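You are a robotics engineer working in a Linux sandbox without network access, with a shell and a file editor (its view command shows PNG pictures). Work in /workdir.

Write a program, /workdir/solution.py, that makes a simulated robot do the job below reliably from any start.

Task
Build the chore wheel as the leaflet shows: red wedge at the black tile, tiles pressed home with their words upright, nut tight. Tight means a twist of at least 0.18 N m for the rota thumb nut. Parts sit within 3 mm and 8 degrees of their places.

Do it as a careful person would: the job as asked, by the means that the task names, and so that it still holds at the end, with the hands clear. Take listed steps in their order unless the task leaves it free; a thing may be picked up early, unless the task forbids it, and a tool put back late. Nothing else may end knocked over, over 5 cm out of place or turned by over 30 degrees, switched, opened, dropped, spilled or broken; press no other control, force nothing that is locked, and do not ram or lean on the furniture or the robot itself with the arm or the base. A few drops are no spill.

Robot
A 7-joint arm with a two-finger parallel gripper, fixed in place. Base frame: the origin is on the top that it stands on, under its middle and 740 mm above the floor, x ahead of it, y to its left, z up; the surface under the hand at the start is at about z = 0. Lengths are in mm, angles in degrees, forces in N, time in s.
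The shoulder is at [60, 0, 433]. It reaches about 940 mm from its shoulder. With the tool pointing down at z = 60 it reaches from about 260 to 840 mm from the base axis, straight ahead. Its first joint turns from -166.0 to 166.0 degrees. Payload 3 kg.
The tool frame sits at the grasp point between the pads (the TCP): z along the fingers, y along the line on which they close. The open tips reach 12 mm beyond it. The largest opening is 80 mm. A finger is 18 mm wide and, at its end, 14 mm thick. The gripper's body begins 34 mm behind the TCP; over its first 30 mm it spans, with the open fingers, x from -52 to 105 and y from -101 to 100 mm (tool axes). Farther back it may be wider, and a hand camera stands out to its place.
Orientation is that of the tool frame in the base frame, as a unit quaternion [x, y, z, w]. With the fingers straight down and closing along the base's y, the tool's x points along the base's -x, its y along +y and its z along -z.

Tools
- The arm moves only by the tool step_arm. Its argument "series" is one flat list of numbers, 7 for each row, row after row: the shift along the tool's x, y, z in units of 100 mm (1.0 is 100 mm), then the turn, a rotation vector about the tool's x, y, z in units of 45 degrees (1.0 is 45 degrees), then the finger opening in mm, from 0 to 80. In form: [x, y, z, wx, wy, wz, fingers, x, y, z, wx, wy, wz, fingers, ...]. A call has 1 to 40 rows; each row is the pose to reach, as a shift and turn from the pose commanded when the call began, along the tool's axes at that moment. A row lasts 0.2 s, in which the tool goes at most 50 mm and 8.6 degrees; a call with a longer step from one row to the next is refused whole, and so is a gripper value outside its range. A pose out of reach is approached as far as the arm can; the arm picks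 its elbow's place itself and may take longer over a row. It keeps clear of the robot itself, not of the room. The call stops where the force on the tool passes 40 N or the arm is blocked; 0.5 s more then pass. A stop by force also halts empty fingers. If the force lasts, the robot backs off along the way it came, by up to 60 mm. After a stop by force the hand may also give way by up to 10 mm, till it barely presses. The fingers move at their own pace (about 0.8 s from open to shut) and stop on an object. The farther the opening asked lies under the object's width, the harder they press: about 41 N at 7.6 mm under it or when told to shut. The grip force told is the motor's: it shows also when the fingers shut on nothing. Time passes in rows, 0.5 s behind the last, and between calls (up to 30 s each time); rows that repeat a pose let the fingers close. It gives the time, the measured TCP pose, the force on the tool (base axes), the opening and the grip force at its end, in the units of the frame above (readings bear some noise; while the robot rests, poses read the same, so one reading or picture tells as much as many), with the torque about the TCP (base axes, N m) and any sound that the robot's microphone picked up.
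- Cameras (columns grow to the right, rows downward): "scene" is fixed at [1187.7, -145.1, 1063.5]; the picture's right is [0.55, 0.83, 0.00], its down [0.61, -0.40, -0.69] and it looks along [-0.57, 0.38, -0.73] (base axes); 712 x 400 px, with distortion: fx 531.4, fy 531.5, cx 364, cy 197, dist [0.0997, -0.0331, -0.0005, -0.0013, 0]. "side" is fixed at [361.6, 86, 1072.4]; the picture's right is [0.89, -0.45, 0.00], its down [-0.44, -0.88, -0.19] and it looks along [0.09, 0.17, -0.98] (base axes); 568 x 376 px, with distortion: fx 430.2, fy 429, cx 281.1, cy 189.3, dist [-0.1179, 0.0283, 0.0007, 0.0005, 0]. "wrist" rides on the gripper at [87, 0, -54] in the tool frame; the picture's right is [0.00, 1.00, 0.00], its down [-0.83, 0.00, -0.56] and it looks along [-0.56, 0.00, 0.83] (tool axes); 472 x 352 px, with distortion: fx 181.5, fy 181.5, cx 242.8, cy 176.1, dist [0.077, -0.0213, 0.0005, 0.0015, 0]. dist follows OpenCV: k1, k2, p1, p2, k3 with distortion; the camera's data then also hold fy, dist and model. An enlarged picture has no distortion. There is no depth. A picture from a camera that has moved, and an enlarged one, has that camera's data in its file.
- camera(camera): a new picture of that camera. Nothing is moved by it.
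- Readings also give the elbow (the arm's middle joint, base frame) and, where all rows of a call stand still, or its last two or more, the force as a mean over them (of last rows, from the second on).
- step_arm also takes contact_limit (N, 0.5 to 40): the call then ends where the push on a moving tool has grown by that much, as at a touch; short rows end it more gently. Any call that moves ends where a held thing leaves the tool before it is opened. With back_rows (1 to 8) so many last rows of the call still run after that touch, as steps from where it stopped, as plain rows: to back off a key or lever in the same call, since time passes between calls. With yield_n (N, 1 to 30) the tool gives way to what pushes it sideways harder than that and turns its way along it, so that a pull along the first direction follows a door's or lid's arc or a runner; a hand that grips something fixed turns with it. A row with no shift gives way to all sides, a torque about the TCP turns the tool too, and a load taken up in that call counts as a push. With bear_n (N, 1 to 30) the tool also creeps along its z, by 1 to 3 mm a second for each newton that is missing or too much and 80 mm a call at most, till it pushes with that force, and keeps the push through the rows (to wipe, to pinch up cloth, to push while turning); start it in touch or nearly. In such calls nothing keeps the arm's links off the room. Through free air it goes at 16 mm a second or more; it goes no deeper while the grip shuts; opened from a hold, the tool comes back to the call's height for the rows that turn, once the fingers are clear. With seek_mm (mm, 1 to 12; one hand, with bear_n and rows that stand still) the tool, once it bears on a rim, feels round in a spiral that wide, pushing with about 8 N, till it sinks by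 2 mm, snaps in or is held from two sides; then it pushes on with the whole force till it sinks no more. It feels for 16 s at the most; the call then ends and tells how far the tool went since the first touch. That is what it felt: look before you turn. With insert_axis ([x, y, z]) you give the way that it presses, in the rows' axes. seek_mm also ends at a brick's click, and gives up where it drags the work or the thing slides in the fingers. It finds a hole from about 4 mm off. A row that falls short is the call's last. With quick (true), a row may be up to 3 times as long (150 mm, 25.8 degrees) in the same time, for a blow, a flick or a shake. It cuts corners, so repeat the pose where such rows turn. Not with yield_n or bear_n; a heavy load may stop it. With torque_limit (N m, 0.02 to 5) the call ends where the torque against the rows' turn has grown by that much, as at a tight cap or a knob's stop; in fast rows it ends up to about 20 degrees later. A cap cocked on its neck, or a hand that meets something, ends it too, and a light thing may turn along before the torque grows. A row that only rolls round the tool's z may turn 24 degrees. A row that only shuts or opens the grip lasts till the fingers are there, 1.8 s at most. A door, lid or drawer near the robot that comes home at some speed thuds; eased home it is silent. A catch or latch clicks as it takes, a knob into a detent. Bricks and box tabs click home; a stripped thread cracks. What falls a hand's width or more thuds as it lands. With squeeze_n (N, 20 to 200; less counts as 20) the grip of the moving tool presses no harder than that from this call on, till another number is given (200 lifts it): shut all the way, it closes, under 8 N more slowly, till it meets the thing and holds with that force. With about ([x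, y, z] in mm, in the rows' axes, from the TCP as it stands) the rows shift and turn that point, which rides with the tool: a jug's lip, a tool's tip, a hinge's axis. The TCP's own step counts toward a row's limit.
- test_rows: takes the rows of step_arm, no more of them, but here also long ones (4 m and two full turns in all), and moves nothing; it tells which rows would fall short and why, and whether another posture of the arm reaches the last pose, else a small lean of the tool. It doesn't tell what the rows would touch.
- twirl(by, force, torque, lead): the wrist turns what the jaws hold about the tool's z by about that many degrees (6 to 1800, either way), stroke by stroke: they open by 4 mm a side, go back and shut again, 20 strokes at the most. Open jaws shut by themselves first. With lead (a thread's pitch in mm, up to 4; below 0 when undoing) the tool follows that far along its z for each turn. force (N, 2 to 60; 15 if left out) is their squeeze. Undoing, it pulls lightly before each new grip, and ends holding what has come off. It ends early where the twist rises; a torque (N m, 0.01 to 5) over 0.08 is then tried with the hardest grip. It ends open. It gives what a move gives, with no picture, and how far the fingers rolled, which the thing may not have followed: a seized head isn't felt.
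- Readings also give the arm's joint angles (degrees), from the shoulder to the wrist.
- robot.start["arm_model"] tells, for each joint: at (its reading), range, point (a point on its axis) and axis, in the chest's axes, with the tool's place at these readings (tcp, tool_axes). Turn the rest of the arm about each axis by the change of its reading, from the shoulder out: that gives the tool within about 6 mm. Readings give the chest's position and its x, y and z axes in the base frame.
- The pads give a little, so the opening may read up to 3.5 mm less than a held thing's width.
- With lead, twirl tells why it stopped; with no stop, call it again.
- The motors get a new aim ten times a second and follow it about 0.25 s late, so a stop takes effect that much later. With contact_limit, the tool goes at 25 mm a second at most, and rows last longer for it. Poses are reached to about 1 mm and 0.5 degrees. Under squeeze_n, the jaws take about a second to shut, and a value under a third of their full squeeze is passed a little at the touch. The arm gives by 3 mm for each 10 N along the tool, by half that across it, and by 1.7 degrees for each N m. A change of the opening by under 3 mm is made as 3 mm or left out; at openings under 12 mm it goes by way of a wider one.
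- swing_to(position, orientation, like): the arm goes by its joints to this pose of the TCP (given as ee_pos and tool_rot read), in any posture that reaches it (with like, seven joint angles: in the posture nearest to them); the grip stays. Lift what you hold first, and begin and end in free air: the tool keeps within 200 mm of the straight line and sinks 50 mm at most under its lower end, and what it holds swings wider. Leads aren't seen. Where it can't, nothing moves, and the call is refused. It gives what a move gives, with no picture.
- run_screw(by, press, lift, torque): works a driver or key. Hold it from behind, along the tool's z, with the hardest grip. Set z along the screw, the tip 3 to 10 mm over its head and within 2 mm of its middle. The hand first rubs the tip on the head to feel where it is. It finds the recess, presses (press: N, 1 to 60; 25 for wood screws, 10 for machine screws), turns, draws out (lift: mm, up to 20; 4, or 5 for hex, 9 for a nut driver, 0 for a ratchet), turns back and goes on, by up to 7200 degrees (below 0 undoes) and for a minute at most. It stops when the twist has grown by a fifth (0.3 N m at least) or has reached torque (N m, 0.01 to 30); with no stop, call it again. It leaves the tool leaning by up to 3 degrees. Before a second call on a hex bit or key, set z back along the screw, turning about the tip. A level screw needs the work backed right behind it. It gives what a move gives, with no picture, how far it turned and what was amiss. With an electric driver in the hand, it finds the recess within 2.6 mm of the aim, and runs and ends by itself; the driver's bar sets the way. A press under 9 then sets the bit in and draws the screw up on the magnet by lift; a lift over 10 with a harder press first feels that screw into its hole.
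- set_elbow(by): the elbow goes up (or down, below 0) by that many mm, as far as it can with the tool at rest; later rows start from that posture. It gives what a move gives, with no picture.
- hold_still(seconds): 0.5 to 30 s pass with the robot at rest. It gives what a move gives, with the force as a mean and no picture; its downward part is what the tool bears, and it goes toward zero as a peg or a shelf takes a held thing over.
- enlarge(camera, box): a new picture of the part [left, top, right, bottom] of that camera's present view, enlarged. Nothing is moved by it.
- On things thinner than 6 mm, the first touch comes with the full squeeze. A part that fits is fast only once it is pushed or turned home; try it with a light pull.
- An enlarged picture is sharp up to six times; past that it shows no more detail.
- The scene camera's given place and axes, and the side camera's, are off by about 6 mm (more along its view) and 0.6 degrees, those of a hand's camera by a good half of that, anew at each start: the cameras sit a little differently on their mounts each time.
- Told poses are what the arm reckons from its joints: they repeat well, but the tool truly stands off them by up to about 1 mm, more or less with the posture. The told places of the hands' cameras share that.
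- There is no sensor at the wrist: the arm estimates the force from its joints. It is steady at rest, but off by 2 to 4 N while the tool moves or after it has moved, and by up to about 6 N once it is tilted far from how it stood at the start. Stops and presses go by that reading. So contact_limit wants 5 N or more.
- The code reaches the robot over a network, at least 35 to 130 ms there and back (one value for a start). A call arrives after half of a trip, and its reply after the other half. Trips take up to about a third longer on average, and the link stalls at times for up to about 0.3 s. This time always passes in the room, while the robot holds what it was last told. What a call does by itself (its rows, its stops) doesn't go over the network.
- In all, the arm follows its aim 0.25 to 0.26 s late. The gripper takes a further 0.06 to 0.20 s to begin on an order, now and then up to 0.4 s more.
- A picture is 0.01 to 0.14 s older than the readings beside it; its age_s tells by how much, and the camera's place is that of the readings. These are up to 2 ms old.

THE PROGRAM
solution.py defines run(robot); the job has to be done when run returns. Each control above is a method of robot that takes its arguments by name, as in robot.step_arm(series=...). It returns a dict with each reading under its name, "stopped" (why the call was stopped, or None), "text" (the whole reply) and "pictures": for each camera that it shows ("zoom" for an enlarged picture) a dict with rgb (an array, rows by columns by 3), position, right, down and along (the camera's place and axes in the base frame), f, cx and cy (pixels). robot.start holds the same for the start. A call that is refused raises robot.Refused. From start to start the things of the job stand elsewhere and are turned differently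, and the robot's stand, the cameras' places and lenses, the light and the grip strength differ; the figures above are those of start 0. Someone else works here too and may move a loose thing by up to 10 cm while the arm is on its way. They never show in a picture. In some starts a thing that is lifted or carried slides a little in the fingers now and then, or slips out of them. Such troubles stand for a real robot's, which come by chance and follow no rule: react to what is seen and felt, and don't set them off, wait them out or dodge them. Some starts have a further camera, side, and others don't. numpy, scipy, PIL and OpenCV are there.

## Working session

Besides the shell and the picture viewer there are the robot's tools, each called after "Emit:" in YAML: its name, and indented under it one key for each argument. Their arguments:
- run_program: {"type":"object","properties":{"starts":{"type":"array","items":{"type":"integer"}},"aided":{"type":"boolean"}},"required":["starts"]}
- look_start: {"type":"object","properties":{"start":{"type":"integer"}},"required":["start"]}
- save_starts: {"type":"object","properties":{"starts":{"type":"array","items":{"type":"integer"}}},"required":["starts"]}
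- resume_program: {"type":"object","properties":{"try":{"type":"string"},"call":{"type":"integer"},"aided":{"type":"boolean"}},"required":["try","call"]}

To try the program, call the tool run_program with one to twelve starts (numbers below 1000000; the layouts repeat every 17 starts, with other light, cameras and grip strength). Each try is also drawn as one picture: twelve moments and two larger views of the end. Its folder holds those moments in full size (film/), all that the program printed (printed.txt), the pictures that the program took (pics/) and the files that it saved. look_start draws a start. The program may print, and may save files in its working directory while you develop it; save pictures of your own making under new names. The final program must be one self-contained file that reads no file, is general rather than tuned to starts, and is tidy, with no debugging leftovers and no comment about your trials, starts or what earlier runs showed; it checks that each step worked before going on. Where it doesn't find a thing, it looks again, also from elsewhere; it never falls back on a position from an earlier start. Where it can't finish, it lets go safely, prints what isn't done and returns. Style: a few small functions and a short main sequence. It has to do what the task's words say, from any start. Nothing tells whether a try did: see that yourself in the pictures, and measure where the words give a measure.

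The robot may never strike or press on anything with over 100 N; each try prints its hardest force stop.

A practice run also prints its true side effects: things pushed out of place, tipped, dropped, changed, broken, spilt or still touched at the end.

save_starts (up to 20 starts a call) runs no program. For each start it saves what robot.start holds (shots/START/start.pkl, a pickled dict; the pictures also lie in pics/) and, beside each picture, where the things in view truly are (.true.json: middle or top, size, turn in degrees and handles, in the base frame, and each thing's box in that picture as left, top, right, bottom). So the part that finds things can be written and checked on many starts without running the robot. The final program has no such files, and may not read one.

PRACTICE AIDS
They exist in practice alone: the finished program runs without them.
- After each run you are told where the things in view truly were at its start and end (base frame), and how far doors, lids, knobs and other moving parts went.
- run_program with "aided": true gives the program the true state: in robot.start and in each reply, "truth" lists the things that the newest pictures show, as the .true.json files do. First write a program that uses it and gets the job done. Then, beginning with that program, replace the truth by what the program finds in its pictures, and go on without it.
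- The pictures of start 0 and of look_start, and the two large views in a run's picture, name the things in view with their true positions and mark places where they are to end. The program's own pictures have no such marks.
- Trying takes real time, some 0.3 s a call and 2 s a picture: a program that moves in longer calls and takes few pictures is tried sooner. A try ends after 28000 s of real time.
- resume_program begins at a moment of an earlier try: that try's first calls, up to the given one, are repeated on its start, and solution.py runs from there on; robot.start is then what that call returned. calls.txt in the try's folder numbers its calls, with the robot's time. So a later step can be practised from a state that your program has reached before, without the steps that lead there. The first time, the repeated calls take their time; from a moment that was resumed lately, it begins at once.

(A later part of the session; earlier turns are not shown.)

Emit:
run_program:
  starts: [90,91,92,93,94,95,96,97,98,99,100,101]

```text
start 90: the program ran to its end; ended at 990 s after 488 calls; force stops 0; side effects: none; picture: runs/058_start90/film.png
truly, at the start (base frame, mm): rota board middle [376.0, 334.0, 41.0], turned 0.0 degrees; nylon spacer middle [173.0, 238.0, 9.0], turned 180.0 degrees; rota disc middle [105.0, 365.0, 23.0], turned 0.0 degrees; hub cap middle [37.0, 238.0, 17.0], turned 180.0 degrees; red room wedge middle [631.0, 241.0, 17.0], turned -1.0 degrees; yellow room wedge middle [634.0, 403.0, 17.0], turned -1.0 degrees; blue room wedge middle [632.0, 322.0, 17.0], turned -1.0 degrees; rota thumb nut middle [105.0, 238.0, 12.0], turned 180.0 degrees; black bins tile middle [740.0, 233.0, 13.0], turned 89.0 degrees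; green floors tile middle [744.0, 405.0, 13.0], turned 89.0 degrees; purple bath tile middle [742.0, 319.0, 13.0], turned 89.0 degrees
truly, at the end (base frame, mm): rota board middle [372.0, 324.0, 41.0], turned 0.0 degrees; nylon spacer middle [372.0, 304.0, 23.0], turned 85.0 degrees; rota disc middle [372.0, 304.0, 47.0], turned -1.0 degrees; hub cap middle [372.0, 303.0, 58.0], turned 118.0 degrees; red room wedge middle [372.0, 344.0, 46.0], turned -1.0 degrees; yellow room wedge middle [406.0, 283.0, 46.0], turned -121.0 degrees; blue room wedge middle [336.0, 283.0, 46.0], turned 119.0 degrees; rota thumb nut middle [372.0, 304.0, 79.0], turned 89.0 degrees; black bins tile middle [372.0, 401.0, 27.0], turned 0.0 degrees; green floors tile middle [466.0, 234.0, 27.0], turned 0.0 degrees; purple bath tile middle [278.0, 234.0, 27.0], turned 0.0 degrees; chore wheel leaflet middle [384.0, 601.0, 133.0], turned 3.0 degrees; grey disc tray middle [105.0, 320.0, 6.0], turned 0.0 degrees; grey piece tray middle [672.0, 321.0, 6.0], turned -1.0 degrees; blue network plug middle [718.0, 496.0, 7.0], turned -157.0 degrees
red wedge - it slipped out of the fingers
red wedge - it does not go in
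red wedge - it does not go in
The chore wheel is built and its nut is tight.

start 91: the program ran to its end; ended at 794 s after 412 calls; force stops 0; side effects: none; picture: runs/058_start91/film.png
truly, at the start (base frame, mm): rota board middle [298.0, 302.0, 41.0], turned -3.0 degrees; nylon spacer middle [73.0, 238.0, 9.0], turned 180.0 degrees; rota disc middle [5.0, 365.0, 23.0], turned 0.0 degrees; hub cap middle [-63.0, 238.0, 17.0], turned 180.0 degrees; red room wedge middle [535.0, 239.0, 17.0], turned 0.0 degrees; yellow room wedge middle [535.0, 401.0, 17.0], turned 0.0 degrees; blue room wedge middle [535.0, 320.0, 17.0], turned 0.0 degrees; rota thumb nut middle [5.0, 238.0, 12.0], turned 180.0 degrees; black bins tile middle [645.0, 234.0, 13.0], turned 90.0 degrees; green floors tile middle [645.0, 406.0, 13.0], turned 90.0 degrees; purple bath tile middle [645.0, 320.0, 13.0], turned 90.0 degrees; chore wheel leaflet middle [304.0, 575.0, 133.0], turned 0.0 degrees; hulled strawberry middle [450.0, 790.0, 187.0], turned 180.0 degrees; grey disc tray middle [5.0, 320.0, 6.0], turned 0.0 degrees; grey piece tray middle [575.0, 320.0, 6.0], turned 0.0 degrees
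truly, at the end (base frame, mm): rota board middle [299.0, 301.0, 41.0], turned -3.0 degrees; nylon spacer middle [298.0, 281.0, 23.0], turned 88.0 degrees; rota disc middle [298.0, 281.0, 47.0], turned -5.0 degrees; hub cap middle [298.0, 281.0, 58.0], turned 128.0 degrees; red room wedge middle [301.0, 321.0, 46.0], turned -4.0 degrees; yellow room wedge middle [331.0, 258.0, 46.0], turned -125.0 degrees; blue room wedge middle [262.0, 264.0, 46.0], turned 115.0 degrees; rota thumb nut middle [298.0, 281.0, 79.0], turned 86.0 degrees; black bins tile middle [302.0, 378.0, 27.0], turned -3.0 degrees; green floors tile middle [388.0, 207.0, 27.0], turned -3.0 degrees; purple bath tile middle [200.0, 216.0, 27.0], turned -3.0 degrees; chore wheel leaflet middle [304.0, 575.0, 133.0], turned 0.0 degrees; grey piece tray middle [575.0, 320.0, 6.0], turned 0.0 degrees; grey disc tray middle [5.0, 320.0, 6.0], turned 0.0 degrees; blue network plug middle [618.0, 496.0, 7.0], turned -157.0 degrees; blue network plug middle [658.0, 496.0, 7.0], turned 29.0 degrees
disc - it slipped out of the fingers
cap - it slipped out of the fingers
The chore wheel is built and its nut is tight.

start 92: the program ran to its end; ended at 871 s after 414 calls; force stops 0; side effects: none; picture: runs/058_start92/film.png
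truly, at the start (base frame, mm): rota board middle [392.0, 300.0, 41.0], turned 1.0 degrees; nylon spacer middle [188.0, 241.0, 9.0], turned -180.0 degrees; rota disc middle [120.0, 368.0, 23.0], turned 0.0 degrees; hub cap middle [52.0, 240.0, 17.0], turned -180.0 degrees; red room wedge middle [626.0, 239.0, 17.0], turned 0.0 degrees; yellow room wedge middle [626.0, 401.0, 17.0], turned 0.0 degrees; blue room wedge middle [626.0, 320.0, 17.0], turned 0.0 degrees; rota thumb nut middle [120.0, 241.0, 12.0], turned -180.0 degrees; black bins tile middle [736.0, 234.0, 13.0], turned 90.0 degrees; green floors tile middle [736.0, 406.0, 13.0], turned 90.0 degrees; purple bath tile middle [736.0, 320.0, 13.0], turned 90.0 degrees; grey disc tray middle [120.0, 323.0, 6.0], turned 0.0 degrees; chore wheel leaflet middle [421.0, 580.0, 133.0], turned -2.0 degrees; green t-shirt middle [21.0, 588.0, 46.0], its own corners (two of the hem, then the upper outer ends) [[64.0, 687.0, 2.0], [46.0, 655.0, 2.0], [-18.0, 686.0, 31.0], [-4.0, 685.0, 4.0]], the middle of its top edge [0.0, 530.0, 79.0], 12% lying open
truly, at the end (base frame, mm): rota board middle [378.0, 298.0, 41.0], turned 0.0 degrees; nylon spacer middle [378.0, 278.0, 23.0], turned 75.0 degrees; rota disc middle [377.0, 278.0, 47.0], turned -1.0 degrees; hub cap middle [377.0, 277.0, 58.0], turned 109.0 degrees; red room wedge middle [378.0, 318.0, 46.0], turned -1.0 degrees; yellow room wedge middle [412.0, 257.0, 46.0], turned -122.0 degrees; blue room wedge middle [342.0, 259.0, 46.0], turned 119.0 degrees; rota thumb nut middle [378.0, 278.0, 79.0], turned 84.0 degrees; black bins tile middle [378.0, 375.0, 27.0], turned -1.0 degrees; green floors tile middle [472.0, 208.0, 27.0], turned 0.0 degrees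; purple bath tile middle [284.0, 208.0, 27.0], turned 0.0 degrees; chore wheel leaflet middle [421.0, 580.0, 133.0], turned -2.0 degrees; grey disc tray middle [120.0, 323.0, 6.0], turned 0.0 degrees; grey piece tray middle [666.0, 320.0, 6.0], turned 0.0 degrees; blue network plug middle [718.0, 496.0, 7.0], turned -157.0 degrees
spacer - it slipped out of the fingers
The chore wheel is built and its nut is tight.

start 93: the program ran to its end; ended at 780 s after 366 calls; force stops 0; side effects: none; picture: runs/058_start93/film.png
truly, at the start (base frame, mm): rota board middle [327.0, 316.0, 41.0], turned 2.0 degrees; nylon spacer middle [123.0, 238.0, 9.0], turned 180.0 degrees; rota disc middle [55.0, 365.0, 23.0], turned 0.0 degrees; hub cap middle [-13.0, 238.0, 17.0], turned 180.0 degrees; red room wedge middle [598.0, 230.0, 17.0], turned 6.0 degrees; yellow room wedge middle [580.0, 391.0, 17.0], turned 6.0 degrees; blue room wedge middle [589.0, 311.0, 17.0], turned 6.0 degrees; rota thumb nut middle [55.0, 238.0, 12.0], turned 180.0 degrees; black bins tile middle [708.0, 237.0, 13.0], turned 96.0 degrees; green floors tile middle [689.0, 408.0, 13.0], turned 96.0 degrees; purple bath tile middle [699.0, 322.0, 13.0], turned 96.0 degrees
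truly, at the end (base frame, mm): rota board middle [327.0, 311.0, 41.0], turned 2.0 degrees; nylon spacer middle [328.0, 291.0, 23.0], turned 105.0 degrees; rota disc middle [328.0, 291.0, 47.0], turned 1.0 degrees; hub cap middle [328.0, 291.0, 58.0], turned 138.0 degrees; red room wedge middle [328.0, 331.0, 46.0], turned 2.0 degrees; yellow room wedge middle [363.0, 272.0, 46.0], turned -119.0 degrees; blue room wedge middle [293.0, 269.0, 46.0], turned 122.0 degrees; rota thumb nut middle [328.0, 291.0, 79.0], turned 75.0 degrees; black bins tile middle [325.0, 388.0, 27.0], turned 2.0 degrees; green floors tile middle [424.0, 224.0, 27.0], turned 2.0 degrees; purple bath tile middle [236.0, 218.0, 27.0], turned 2.0 degrees; grey disc tray middle [55.0, 320.0, 6.0], turned 0.0 degrees; chore wheel leaflet middle [366.0, 608.0, 133.0], turned 0.0 degrees; grey piece tray middle [629.0, 315.0, 6.0], turned 6.0 degrees; blue network plug middle [668.0, 496.0, 7.0], turned -157.0 degrees
The chore wheel is built and its nut is tight.

start 94: the program ran to its end; ended at 803 s after 413 calls; force stops 0; side effects: none; picture: runs/058_start94/film.png
truly, at the start (base frame, mm): rota board middle [279.0, 314.0, 41.0], turned 2.0 degrees; nylon spacer middle [73.0, 238.0, 9.0], turned 180.0 degrees; rota disc middle [5.0, 365.0, 23.0], turned 0.0 degrees; hub cap middle [-63.0, 238.0, 17.0], turned 180.0 degrees; red room wedge middle [532.0, 236.0, 17.0], turned -4.0 degrees; yellow room wedge middle [544.0, 397.0, 17.0], turned -4.0 degrees; blue room wedge middle [538.0, 317.0, 17.0], turned -4.0 degrees; rota thumb nut middle [5.0, 238.0, 12.0], turned 180.0 degrees; black bins tile middle [641.0, 222.0, 13.0], turned 86.0 degrees; green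 floors tile middle [654.0, 394.0, 13.0], turned 86.0 degrees; purple bath tile middle [648.0, 308.0, 13.0], turned 86.0 degrees; grey piece tray middle [578.0, 313.0, 6.0], turned -4.0 degrees
truly, at the end (base frame, mm): rota board middle [279.0, 311.0, 41.0], turned 2.0 degrees; rota disc middle [280.0, 291.0, 47.0], turned 2.0 degrees; hub cap middle [280.0, 291.0, 58.0], turned 136.0 degrees; red room wedge middle [279.0, 331.0, 46.0], turned 2.0 degrees; yellow room wedge middle [316.0, 273.0, 46.0], turned -118.0 degrees; blue room wedge middle [246.0, 270.0, 46.0], turned 122.0 degrees; rota thumb nut middle [280.0, 291.0, 79.0], turned 78.0 degrees; black bins tile middle [276.0, 388.0, 27.0], turned 2.0 degrees; green floors tile middle [377.0, 225.0, 27.0], turned 3.0 degrees; purple bath tile middle [189.0, 218.0, 27.0], turned 2.0 degrees; chore wheel leaflet middle [284.0, 612.0, 133.0], turned -2.0 degrees; grey disc tray middle [5.0, 320.0, 6.0], turned 0.0 degrees; grey piece tray middle [578.0, 313.0, 6.0], turned -4.0 degrees; blue network plug middle [618.0, 496.0, 7.0], turned -157.0 degrees
purple tile - the arm fell short
purple tile - there is no way to its place
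The chore wheel is built and its nut is tight.

start 95: the program ran to its end; ended at 715 s after 359 calls; force stops 0; side effects: none; picture: runs/058_start95/film.png
truly, at the start (base frame, mm): rota board middle [390.0, 320.0, 41.0], turned 0.0 degrees; nylon spacer middle [173.0, 238.0, 9.0], turned 180.0 degrees; rota disc middle [105.0, 365.0, 23.0], turned 0.0 degrees; hub cap middle [37.0, 238.0, 17.0], turned -180.0 degrees; red room wedge middle [629.0, 238.0, 17.0], turned 1.0 degrees; yellow room wedge middle [626.0, 400.0, 17.0], turned 1.0 degrees; blue room wedge middle [628.0, 319.0, 17.0], turned 1.0 degrees; rota thumb nut middle [105.0, 238.0, 12.0], turned -180.0 degrees; black bins tile middle [739.0, 235.0, 13.0], turned 91.0 degrees; green floors tile middle [736.0, 407.0, 13.0], turned 91.0 degrees; purple bath tile middle [738.0, 321.0, 13.0], turned 91.0 degrees; green t-shirt middle [21.0, 588.0, 46.0], its own corners (two of the hem, then the upper outer ends) [[64.0, 687.0, 2.0], [45.0, 655.0, 2.0], [-19.0, 685.0, 31.0], [-5.0, 685.0, 4.0]], the middle of its top edge [0.0, 530.0, 79.0], 12% lying open; grey disc tray middle [105.0, 320.0, 6.0], turned 0.0 degrees; chore wheel leaflet middle [374.0, 600.0, 133.0], turned -5.0 degrees
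truly, at the end (base frame, mm): rota board middle [388.0, 319.0, 41.0], turned -1.0 degrees; nylon spacer middle [388.0, 299.0, 23.0], turned 157.0 degrees; rota disc middle [388.0, 299.0, 47.0], turned -1.0 degrees; hub cap middle [388.0, 299.0, 58.0], turned 132.0 degrees; red room wedge middle [389.0, 339.0, 46.0], turned 0.0 degrees; yellow room wedge middle [422.0, 278.0, 46.0], turned -121.0 degrees; blue room wedge middle [353.0, 279.0, 46.0], turned 119.0 degrees; rota thumb nut middle [388.0, 299.0, 79.0], turned 92.0 degrees; black bins tile middle [389.0, 396.0, 27.0], turned -1.0 degrees; green floors tile middle [481.0, 228.0, 27.0], turned -1.0 degrees; purple bath tile middle [293.0, 230.0, 27.0], turned -1.0 degrees; chore wheel leaflet middle [374.0, 600.0, 133.0], turned -5.0 degrees; grey piece tray middle [668.0, 320.0, 6.0], turned 1.0 degrees; grey disc tray middle [105.0, 320.0, 6.0], turned 0.0 degrees; blue network plug middle [718.0, 497.0, 7.0], turned -157.0 degrees
The chore wheel is built and its nut is tight.

start 96: the program ran to its end; ended at 764 s after 485 calls; force stops 0; side effects: none; picture: runs/058_start96/film.png
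truly, at the start (base frame, mm): rota board middle [394.0, 323.0, 41.0], turned -5.0 degrees; nylon spacer middle [173.0, 238.0, 9.0], turned 180.0 degrees; rota disc middle [105.0, 365.0, 23.0], turned 0.0 degrees; hub cap middle [37.0, 238.0, 17.0], turned 180.0 degrees; red room wedge middle [646.0, 237.0, 17.0], turned 3.0 degrees; yellow room wedge middle [639.0, 399.0, 17.0], turned 3.0 degrees; blue room wedge middle [642.0, 318.0, 17.0], turned 3.0 degrees; rota thumb nut middle [105.0, 238.0, 12.0], turned 180.0 degrees; black bins tile middle [756.0, 237.0, 13.0], turned 93.0 degrees; green floors tile middle [748.0, 408.0, 13.0], turned 93.0 degrees; purple bath tile middle [752.0, 322.0, 13.0], turned 93.0 degrees
truly, at the end (base frame, mm): rota board middle [395.0, 318.0, 41.0], turned -6.0 degrees; nylon spacer middle [393.0, 299.0, 23.0], turned 144.0 degrees; rota disc middle [392.0, 298.0, 47.0], turned -6.0 degrees; hub cap middle [393.0, 297.0, 58.0], turned 125.0 degrees; red room wedge middle [397.0, 338.0, 46.0], turned -6.0 degrees; yellow room wedge middle [425.0, 275.0, 46.0], turned -126.0 degrees; blue room wedge middle [356.0, 281.0, 46.0], turned 114.0 degrees; rota thumb nut middle [497.0, 346.0, 26.0], turned 85.0 degrees; black bins tile middle [402.0, 395.0, 27.0], turned -6.0 degrees; green floors tile middle [480.0, 219.0, 27.0], turned -6.0 degrees; purple bath tile middle [293.0, 238.0, 27.0], turned -5.0 degrees; grey piece tray middle [682.0, 319.0, 6.0], turned 3.0 degrees; chore wheel leaflet middle [353.0, 593.0, 133.0], turned 3.0 degrees; blue network plug middle [718.0, 496.0, 7.0], turned -157.0 degrees; blue network plug middle [758.0, 496.0, 7.0], turned 29.0 degrees; yellow network plug middle [782.0, 496.0,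 7.0], turned -96.0 degrees
nut - the fingers missed it
nut - the fingers met something
nut - the fingers met something
nut - the fingers met something
nut - the fingers met something
nut - it slipped out of the fingers
nut - it slipped out of the fingers
Not done (gave up): nut

start 97: the program ran to its end; ended at 770 s after 375 calls; force stops 0; side effects: none; picture: runs/058_start97/film.png
truly, at the start (base frame, mm): rota board middle [251.0, -242.0, 41.0], turned -97.0 degrees; nylon spacer middle [188.0, -23.0, 9.0], turned 90.0 degrees; rota disc middle [315.0, 45.0, 23.0], turned -90.0 degrees; hub cap middle [188.0, 113.0, 17.0], turned 90.0 degrees; red room wedge middle [184.0, -486.0, 17.0], turned -90.0 degrees; yellow room wedge middle [346.0, -486.0, 17.0], turned -90.0 degrees; blue room wedge middle [265.0, -486.0, 17.0], turned -90.0 degrees; rota thumb nut middle [188.0, 45.0, 12.0], turned 90.0 degrees; black bins tile middle [179.0, -596.0, 13.0], turned 0.0 degrees; green floors tile middle [351.0, -596.0, 13.0], turned 0.0 degrees; purple bath tile middle [265.0, -596.0, 13.0], turned 0.0 degrees; grey piece tray middle [265.0, -526.0, 6.0], turned -90.0 degrees
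truly, at the end (base frame, mm): rota board middle [248.0, -234.0, 41.0], turned -99.0 degrees; nylon spacer middle [229.0, -231.0, 23.0], turned -10.0 degrees; rota disc middle [228.0, -231.0, 47.0], turned 141.0 degrees; hub cap middle [228.0, -232.0, 58.0], turned 21.0 degrees; red room wedge middle [268.0, -237.0, 46.0], turned -99.0 degrees; yellow room wedge middle [203.0, -262.0, 46.0], turned 141.0 degrees; blue room wedge middle [214.0, -193.0, 46.0], turned 21.0 degrees; rota thumb nut middle [228.0, -231.0, 79.0], turned -33.0 degrees; black bins tile middle [324.0, -247.0, 27.0], turned -99.0 degrees; green floors tile middle [144.0, -313.0, 27.0], turned -99.0 degrees; purple bath tile middle [174.0, -127.0, 27.0], turned -99.0 degrees; chore wheel leaflet middle [543.0, -284.0, 133.0], turned -87.0 degrees; grey piece tray middle [265.0, -526.0, 6.0], turned -90.0 degrees; grey disc tray middle [270.0, 45.0, 6.0], turned -90.0 degrees; blue network plug middle [447.0, -568.0, 7.0], turned 113.0 degrees; blue network plug middle [447.0, -608.0, 7.0], turned -61.0 degrees
disc - it is not where it was
The chore wheel is built and its nut is tight.

start 98: the program ran to its end; ended at 706 s after 353 calls; force stops 0; side effects: none; picture: runs/058_start98/film.png
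truly, at the start (base frame, mm): rota board middle [292.0, 293.0, 41.0], turned 8.0 degrees; nylon spacer middle [74.0, 242.0, 9.0], turned -177.0 degrees; rota disc middle [-2.0, 365.0, 23.0], turned 3.0 degrees; hub cap middle [-62.0, 234.0, 17.0], turned -177.0 degrees; red room wedge middle [535.0, 239.0, 17.0], turned 0.0 degrees; yellow room wedge middle [535.0, 401.0, 17.0], turned 0.0 degrees; blue room wedge middle [535.0, 320.0, 17.0], turned 0.0 degrees; rota thumb nut middle [6.0, 238.0, 12.0], turned -177.0 degrees; black bins tile middle [645.0, 234.0, 13.0], turned 90.0 degrees; green floors tile middle [645.0, 406.0, 13.0], turned 90.0 degrees; purple bath tile middle [645.0, 320.0, 13.0], turned 90.0 degrees; chore wheel leaflet middle [269.0, 590.0, 133.0], turned 5.0 degrees; grey disc tray middle [1.0, 320.0, 6.0], turned 3.0 degrees; green t-shirt middle [-79.0, 588.0, 46.0], its own corners (two of the hem, then the upper outer ends) [[-36.0, 687.0, 2.0], [-55.0, 655.0, 2.0], [-119.0, 685.0, 31.0], [-105.0, 685.0, 4.0]], the middle of its top edge [-100.0, 530.0, 79.0], 12% lying open
truly, at the end (base frame, mm): rota board middle [292.0, 291.0, 41.0], turned 8.0 degrees; nylon spacer middle [295.0, 272.0, 23.0], turned 100.0 degrees; rota disc middle [295.0, 272.0, 47.0], turned 5.0 degrees; hub cap middle [296.0, 272.0, 58.0], turned 97.0 degrees; red room wedge middle [292.0, 312.0, 46.0], turned 5.0 degrees; yellow room wedge middle [333.0, 255.0, 46.0], turned -114.0 degrees; blue room wedge middle [262.0, 249.0, 46.0], turned 125.0 degrees; rota thumb nut middle [295.0, 271.0, 79.0], turned 88.0 degrees; black bins tile middle [282.0, 367.0, 27.0], turned 8.0 degrees; green floors tile middle [398.0, 214.0, 27.0], turned 8.0 degrees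; purple bath tile middle [211.0, 189.0, 27.0], turned 7.0 degrees; chore wheel leaflet middle [269.0, 590.0, 133.0], turned 5.0 degrees; grey piece tray middle [575.0, 320.0, 6.0], turned 0.0 degrees; grey disc tray middle [1.0, 320.0, 6.0], turned 3.0 degrees; blue network plug middle [618.0, 497.0, 7.0], turned -157.0 degrees; blue network plug middle [658.0, 497.0, 7.0], turned 29.0 degrees
The chore wheel is built and its nut is tight.

start 99: the program ran to its end; ended at 763 s after 376 calls; force stops 0; side effects: none; picture: runs/058_start99/film.png
truly, at the start (base frame, mm): rota board middle [377.0, 357.0, 41.0], turned 1.0 degrees; nylon spacer middle [173.0, 238.0, 9.0], turned 180.0 degrees; rota disc middle [105.0, 365.0, 23.0], turned 0.0 degrees; hub cap middle [37.0, 238.0, 17.0], turned -180.0 degrees; red room wedge middle [615.0, 231.0, 17.0], turned -6.0 degrees; yellow room wedge middle [633.0, 392.0, 17.0], turned -6.0 degrees; blue room wedge middle [624.0, 312.0, 17.0], turned -6.0 degrees; rota thumb nut middle [105.0, 238.0, 12.0], turned -180.0 degrees; black bins tile middle [724.0, 213.0, 13.0], turned 84.0 degrees; green floors tile middle [743.0, 384.0, 13.0], turned 84.0 degrees; purple bath tile middle [733.0, 299.0, 13.0], turned 84.0 degrees
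truly, at the end (base frame, mm): rota board middle [376.0, 356.0, 41.0], turned 1.0 degrees; nylon spacer middle [376.0, 336.0, 23.0], turned 136.0 degrees; rota disc middle [376.0, 336.0, 47.0], turned 1.0 degrees; hub cap middle [376.0, 336.0, 58.0], turned 135.0 degrees; red room wedge middle [375.0, 376.0, 46.0], turned 1.0 degrees; yellow room wedge middle [411.0, 316.0, 46.0], turned -119.0 degrees; blue room wedge middle [342.0, 315.0, 46.0], turned 121.0 degrees; rota thumb nut middle [376.0, 336.0, 79.0], turned 79.0 degrees; black bins tile middle [374.0, 433.0, 27.0], turned 1.0 degrees; green floors tile middle [471.0, 268.0, 27.0], turned 1.0 degrees; purple bath tile middle [284.0, 264.0, 27.0], turned 1.0 degrees; chore wheel leaflet middle [372.0, 611.0, 133.0], turned 2.0 degrees; grey disc tray middle [105.0, 320.0, 6.0], turned 0.0 degrees; grey piece tray middle [664.0, 307.0, 6.0], turned -6.0 degrees; blue network plug middle [718.0, 497.0, 7.0], turned -157.0 degrees; blue network plug middle [758.0, 497.0, 7.0], turned 29.0 degrees
green tile - the fingers met something
The chore wheel is built and its nut is tight.

start 100: the program ran to its end; ended at 785 s after 380 calls; force stops 0; side effects: none; picture: runs/058_start100/film.png
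truly, at the start (base frame, mm): rota board middle [261.0, -383.0, 41.0], turned -86.0 degrees; nylon spacer middle [188.0, -173.0, 9.0], turned 90.0 degrees; rota disc middle [315.0, -105.0, 23.0], turned -90.0 degrees; hub cap middle [188.0, -37.0, 17.0], turned 90.0 degrees; red room wedge middle [189.0, -635.0, 17.0], turned -90.0 degrees; yellow room wedge middle [351.0, -635.0, 17.0], turned -90.0 degrees; blue room wedge middle [270.0, -635.0, 17.0], turned -90.0 degrees; rota thumb nut middle [188.0, -105.0, 12.0], turned 90.0 degrees; black bins tile middle [184.0, -745.0, 13.0], turned 0.0 degrees; green floors tile middle [356.0, -745.0, 13.0], turned 0.0 degrees; purple bath tile middle [270.0, -745.0, 13.0], turned 0.0 degrees; chore wheel leaflet middle [519.0, -398.0, 133.0], turned -89.0 degrees; green t-shirt middle [538.0, -21.0, 46.0], its own corners (two of the hem, then the upper outer ends) [[637.0, -64.0, 2.0], [605.0, -45.0, 2.0], [635.0, 19.0, 31.0], [635.0, 5.0, 4.0]], the middle of its top edge [480.0, 0.0, 79.0], 12% lying open; grey disc tray middle [270.0, -105.0, 6.0], turned -90.0 degrees
truly, at the end (base frame, mm): rota board middle [190.0, -392.0, 41.0], turned -86.0 degrees; nylon spacer middle [170.0, -394.0, 23.0], turned 64.0 degrees; rota disc middle [169.0, -393.0, 47.0], turned -86.0 degrees; hub cap middle [171.0, -394.0, 58.0], turned -26.0 degrees; red room wedge middle [210.0, -390.0, 46.0], turned -86.0 degrees; yellow room wedge middle [152.0, -429.0, 46.0], turned 154.0 degrees; blue room wedge middle [147.0, -360.0, 46.0], turned 34.0 degrees; rota thumb nut middle [170.0, -393.0, 79.0], turned 32.0 degrees; black bins tile middle [267.0, -386.0, 27.0], turned -86.0 degrees; green floors tile middle [107.0, -492.0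, 27.0], turned -86.0 degrees; purple bath tile middle [93.0, -305.0, 27.0], turned -86.0 degrees; grey piece tray middle [270.0, -675.0, 6.0], turned -90.0 degrees; grey disc tray middle [270.0, -105.0, 6.0], turned -90.0 degrees; chore wheel leaflet middle [519.0, -398.0, 133.0], turned -89.0 degrees
setting up - the board was not made out
The chore wheel is built and its nut is tight.

start 101: the program ran to its end; ended at 773 s after 358 calls; force stops 0; side effects: none; picture: runs/058_start101/film.png
truly, at the start (base frame, mm): rota board middle [315.0, -248.0, 41.0], turned -90.0 degrees; nylon spacer middle [235.0, -30.0, 9.0], turned 87.0 degrees; rota disc middle [366.0, 32.0, 23.0], turned -93.0 degrees; hub cap middle [243.0, 106.0, 17.0], turned 87.0 degrees; red room wedge middle [240.0, -483.0, 17.0], turned -90.0 degrees; yellow room wedge middle [402.0, -482.0, 17.0], turned -90.0 degrees; blue room wedge middle [321.0, -482.0, 17.0], turned -90.0 degrees; rota thumb nut middle [239.0, 38.0, 12.0], turned 87.0 degrees; black bins tile middle [235.0, -593.0, 13.0], turned 0.0 degrees; green floors tile middle [407.0, -592.0, 13.0], turned 0.0 degrees; purple bath tile middle [321.0, -592.0, 13.0], turned 0.0 degrees
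truly, at the end (base frame, mm): rota board middle [315.0, -247.0, 41.0], turned -90.0 degrees; nylon spacer middle [296.0, -247.0, 23.0], turned -48.0 degrees; rota disc middle [295.0, -246.0, 47.0], turned -91.0 degrees; hub cap middle [295.0, -247.0, 58.0], turned -110.0 degrees; red room wedge middle [335.0, -247.0, 46.0], turned -91.0 degrees; yellow room wedge middle [275.0, -280.0, 46.0], turned 149.0 degrees; blue room wedge middle [276.0, -211.0, 46.0], turned 29.0 degrees; rota thumb nut middle [295.0, -247.0, 79.0], turned -123.0 degrees; black bins tile middle [392.0, -247.0, 27.0], turned -90.0 degrees; green floors tile middle [225.0, -340.0, 27.0], turned -91.0 degrees; purple bath tile middle [226.0, -152.0, 27.0], turned -90.0 degrees; chore wheel leaflet middle [584.0, -226.0, 133.0], turned -92.0 degrees; grey piece tray middle [321.0, -522.0, 6.0], turned -90.0 degrees; grey disc tray middle [321.0, 34.0, 6.0], turned -93.0 degrees; blue network plug middle [497.0, -568.0, 7.0], turned 113.0 degrees; blue network plug middle [497.0, -608.0, 7.0], turned -61.0 degrees
green tile - the fingers missed it
The chore wheel is built and its nut is tight.
```

```bash
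cd /workdir && awk '/GRASP cap/{f=1} f' runs/058_start96/log.txt | grep -vE "see_wheel|see_board|NOT SEEN|examine<survey|back_out|unwind|see_held|shows_seated|BOARD" | cut -c1-190 | sed -n '1,200p' | awk '/GRASP nut/{f=1} f' | head -90
```

```text
GRASP nut yaw 75 lean 47 30 [243.32  79.24  22.34  74.36] t 490.5
  [144] examine<recognise<pick [ 0.05  0.02  1.61  0.   -0.   -1.07] 0.68
SEEN nut [105.5 239.1   5.7] -2 0 sure 0.68 like 1.00
    feel<pick [105.2 239.   23.8] F [2.4, 0.7, -1.9] w 40.9 j [14, -14, 45, 14] t 500.3 
    pick [105.4 239.3  24. ] F [2.5, 0.7, -1.8] w 40.9 j [14, -14, 45, 14] t 501.4 
  [145] pick [-0.21  0.17  0.62 -0.01 -0.01 -0.04] 0.38
    grip<pick [105.4 239.3  24. ] F [2.4, 0.7, -1.9] w 0.0 j [14, -14, 45, 14] t 502.9 
!! nut - the fingers missed it
OVERLOOK [392.91 298.03   0.  ] True t 516.1
  [146] find_board<recover [ 2.14  0.29  0.2  -0.   -0.04  0.45] 0.72
WEDGES True ['nut']
OVERLOOK [105.47 239.07   0.  ] True t 524.4
SEEN nut [ 16.1 226.2   3.3] -2 0 sure 0.65 like 1.00
GRASP nut yaw 90 lean 40 30 [230.39 100.98  21.83  88.44] t 524.4
  [164] examine<recognise<pick [ 1.17  0.4   1.32  0.   -0.   -0.  ] 0.73
SEEN nut [ 17.3 226.5   4.6] -2 0 sure 0.73 like 1.00
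    feel<pick [ 17.  230.3  26.7] F [0.8, 2.8, 1.2] w 40.9 j [8, -2, 33, 8] t 537.1 stopped in row 7: touch
    feel<pick [ 17.1 230.2  26.5] F [-0.1, 2.0, 1.6] w 40.9 j [8, -2, 33, 8] t 538.3 stopped in row 2: touch
    pick [ 17.  230.5  26.8] F [-0.2, 2.3, 0.5] w 40.9 j [8, -2, 34, 8] t 539.4 
!! nut - the fingers met something
OVERLOOK [392.93 298.57   0.  ] True t 552.3
  [165] find_board<recover [ 1.86  2.06  0.16 -0.01 -0.02  0.41] 0.75
WEDGES True ['nut']
OVERLOOK [ 17.31 226.55   0.  ] True t 561.7
SEEN nut [ 17.7 226.    3.8] -3 0 sure 0.74 like 1.00
GRASP nut yaw 90 lean 47 30 [229.99 100.61  22.04  86.74] t 561.7
  [183] examine<recognise<pick [ 0.06  0.39  0.74 -0.01 -0.    0.98] 0.7
SEEN nut [ 17.7 226.4   4.5] -2 0 sure 0.70 like 1.00
    feel<pick [ 17.4 230.5  26.6] F [0.0, 0.9, -0.3] w 40.9 j [3, 7, 43, 1] t 574.3 stopped in row 7: touch
    feel<pick [ 17.5 231.4  26.7] F [-0.2, 2.4, 1.5] w 40.9 j [3, 7, 43, 1] t 575.4 stopped in row 2: touch
    pick [ 17.3 230.2  26.7] F [0.3, 1.1, 0.7] w 40.9 j [3, 7, 43, 1] t 576.6 
!! nut - the fingers met something
OVERLOOK [392.43 298.32   0.  ] True t 589.6
  [184] find_board<recover [ 0.42  2.35  0.   -0.01 -0.05  0.41] 0.74
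WEDGES True ['nut']
OVERLOOK [ 17.75 226.43   0.  ] True t 598.8
SEEN nut [ 17.2 226.    3.8] -3 0 sure 0.70 like 1.00
GRASP nut yaw 90 lean 47 30 [230.02 100.73  22.02  87.3 ] t 598.8
  [202] examine<recognise<pick [ 0.73  0.21  0.89 -0.   -0.01 -0.16] 0.73
SEEN nut [ 17.9 226.2   4.6] -3 0 sure 0.73 like 1.00
    feel<pick [ 18.2 230.1  26.5] F [1.6, 1.2, -0.5] w 40.9 j [3, 7, 43, 1] t 611.4 stopped in row 7: touch
    feel<pick [ 18.2 230.   26.5] F [0.1, 0.8, -0.6] w 40.9 j [3, 7, 43, 2] t 612.5 stopped in row 2: touch
    pick [ 18.2 230.   26.6] F [0.0, 0.6, -0.8] w 40.9 j [3, 7, 43, 2] t 613.7 
!! nut - the fingers met something
OVERLOOK [392.97 298.22   0.  ] True t 626.7
  [203] find_board<recover [ 0.02 -2.05 -0.09 -0.   -0.03  0.37] 0.75
WEDGES True ['nut']
OVERLOOK [ 17.89 226.17   0.  ] True t 635.9
SEEN nut [ 17.4 225.9   3.6] -4 0 sure 0.75 like 1.00
GRASP nut yaw 90 lean 47 30 [229.88 100.69  21.84  86.49] t 635.9
  [221] examine<recognise<pick [-0.16  0.12  0.46 -0.    0.    1.84] 0.71
SEEN nut [ 17.2 226.    4. ] -2 0 sure 0.71 like 1.00
    feel<pick [ 16.7 231.8  26.6] F [1.1, 1.1, 1.0] w 40.9 j [3, 6, 43, 2] t 648.5 stopped in row 7: touch
    feel<pick [ 16.9 230.6  26.6] F [-0.5, -0.4, 0.0] w 41.2 j [3, 6, 43, 2] t 649.6 stopped in row 2: touch
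    feel<pick [ 17.3 231.4  26.4] F [1.1, 1.7, 0.1] w 40.9 j [3, 6, 43, 2] t 650.7 stopped in row 2: touch
    pick [ 17.2 231.6  26.7] F [1.2, 2.5, 0.4] w 40.9 j [3, 5, 43, 2] t 651.8 
!! nut - the fingers met something
OVERLOOK [393.12 298.72   0.  ] True t 664.7
  [222] find_board<recover [ 2.33  1.82  0.02 -0.   -0.04  0.41] 0.75
WEDGES True ['nut']
OVERLOOK [ 17.22 226.02   0.  ] True t 674.2
SEEN nut [ 17.  226.2   4.1] 1 0 sure 0.75 like 1.00
GRASP nut yaw 90 lean 40 30 [230.27 100.75  22.6   90.75] t 674.2
  [240] examine<recognise<pick [ 0.26 -0.65  1.96 -0.    0.   -0.  ] 0.71
SEEN nut [ 17.3 225.6   6. ] 1 0 sure 0.71 like 1.00
    feel<pick [ 18.  227.3  26.9] F [2.5, 0.9, 0.9] w 40.9 j [3, 4, 34, 2] t 687.1 stopped in row 7: touch
    feel<pick [ 17.7 227.1  26.4] F [4.4, 2.8, 6.1] w 40.6 j [3, 4, 33, 2] t 687.8 
    pick [ 17.8 227.2  26.2] F [4.4, 2.8, 6.1] w 40.6 j [3, 4, 33, 2] t 689.0 
  [241] pick [-0.15  0.08  0.65 -0.    0.   -0.  ] 0.71
    grip<pick [ 16.3 226.7  26.1] F [-2.2, 2.3, 6.9] w 29.1 j [3, 4, 33, 2] t 690.4 
    feel<put_down [ 99.94  56.21 -50.3    0.29   0.13 -89.51] F [-1.0, -1.1, 1.1] w 29.1 j [-16, 38, 74, 13] t 701.7 stopped in row 12: touch
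    feel<put_down [ 99.94  56.21 -50.3    0.29   0.13 -89.51] F [-1.1, -0.8, 1.1] w 29.1 j [-16, 38, 74, 13] t 702.9 stopped in row 3: touch
    put_down<set_aside [499.2 344.8  40.2] F [-0.4, 0.3, 1.2] w 34.2 j [-16, 38, 74, 14] t 706.8 
    grip<let_go [499.3 344.8  40.2] F [-0.4, 0.2, 1.2] w 44.2 j [-16, 38, 74, 14] t 708.0 
    let_go<put_down [499.1 344.7  44.3] F [0.5, 0.6, 0.8] w 44.2 j [-16, 38, 74, 14] t 708.7 
    grip<let_go [498.6 344.5 100.4] F [-0.8, -0.3, 0.1] w 80.1 j [-16, 36, 76, 15] t 711.6 
GRASP nut yaw 135 lean 0 30 [556.43  38.1   34.19  39.42] t 711.6
  [242] examine<recognise<pick [-1.6  -2.03  1.39  0.01  0.01  1.02] 0.7
SEEN nut [496.  345.1  19.6] -95 0 sure 0.70 like 1.00
    feel<pick [495.7 345.   35.7] F [-0.4, -1.4, 0.4] w 40.9 j [-11, 27, 18, -21] t 722.0 
    pick [495.7 344.9  35.7] F [-0.4, -1.5, 0.3] w 40.9 j [-11, 27, 18, -21] t 723.1 
  [243] pick [-0.43  0.48 -1.36  0.03  0.06  0.05] 0.7
    grip<pick [495.7 344.9  35.7] F [-0.3, -1.7, 0.4] w 28.6 j [-11, 27, 18, -21] t 724.3 
    go<travel [ 91.36  53.74  29.23   0.21  -0.02 -88.7 ] F [0.4, 0.6, -1.6] w 0.0 j [-16, 23, 24, -18] t 725.9 stopped in row 5: the held thing left the tool; the commanded pose is now the 
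!! nut - it slipped out of the fingers
OVERLOOK [392.99 298.25   0.  ] True t 736.0
  [244] find_board<recover [ 2.   -0.28  0.21 -0.   -0.06  0.42] 0.71
WEDGES True ['nut']
OVERLOOK [489.32 342.79   0.  ] True t 742.9
SEEN nut [497.  347.1  19.2] 0 0 sure 0.69 like 1.00
```

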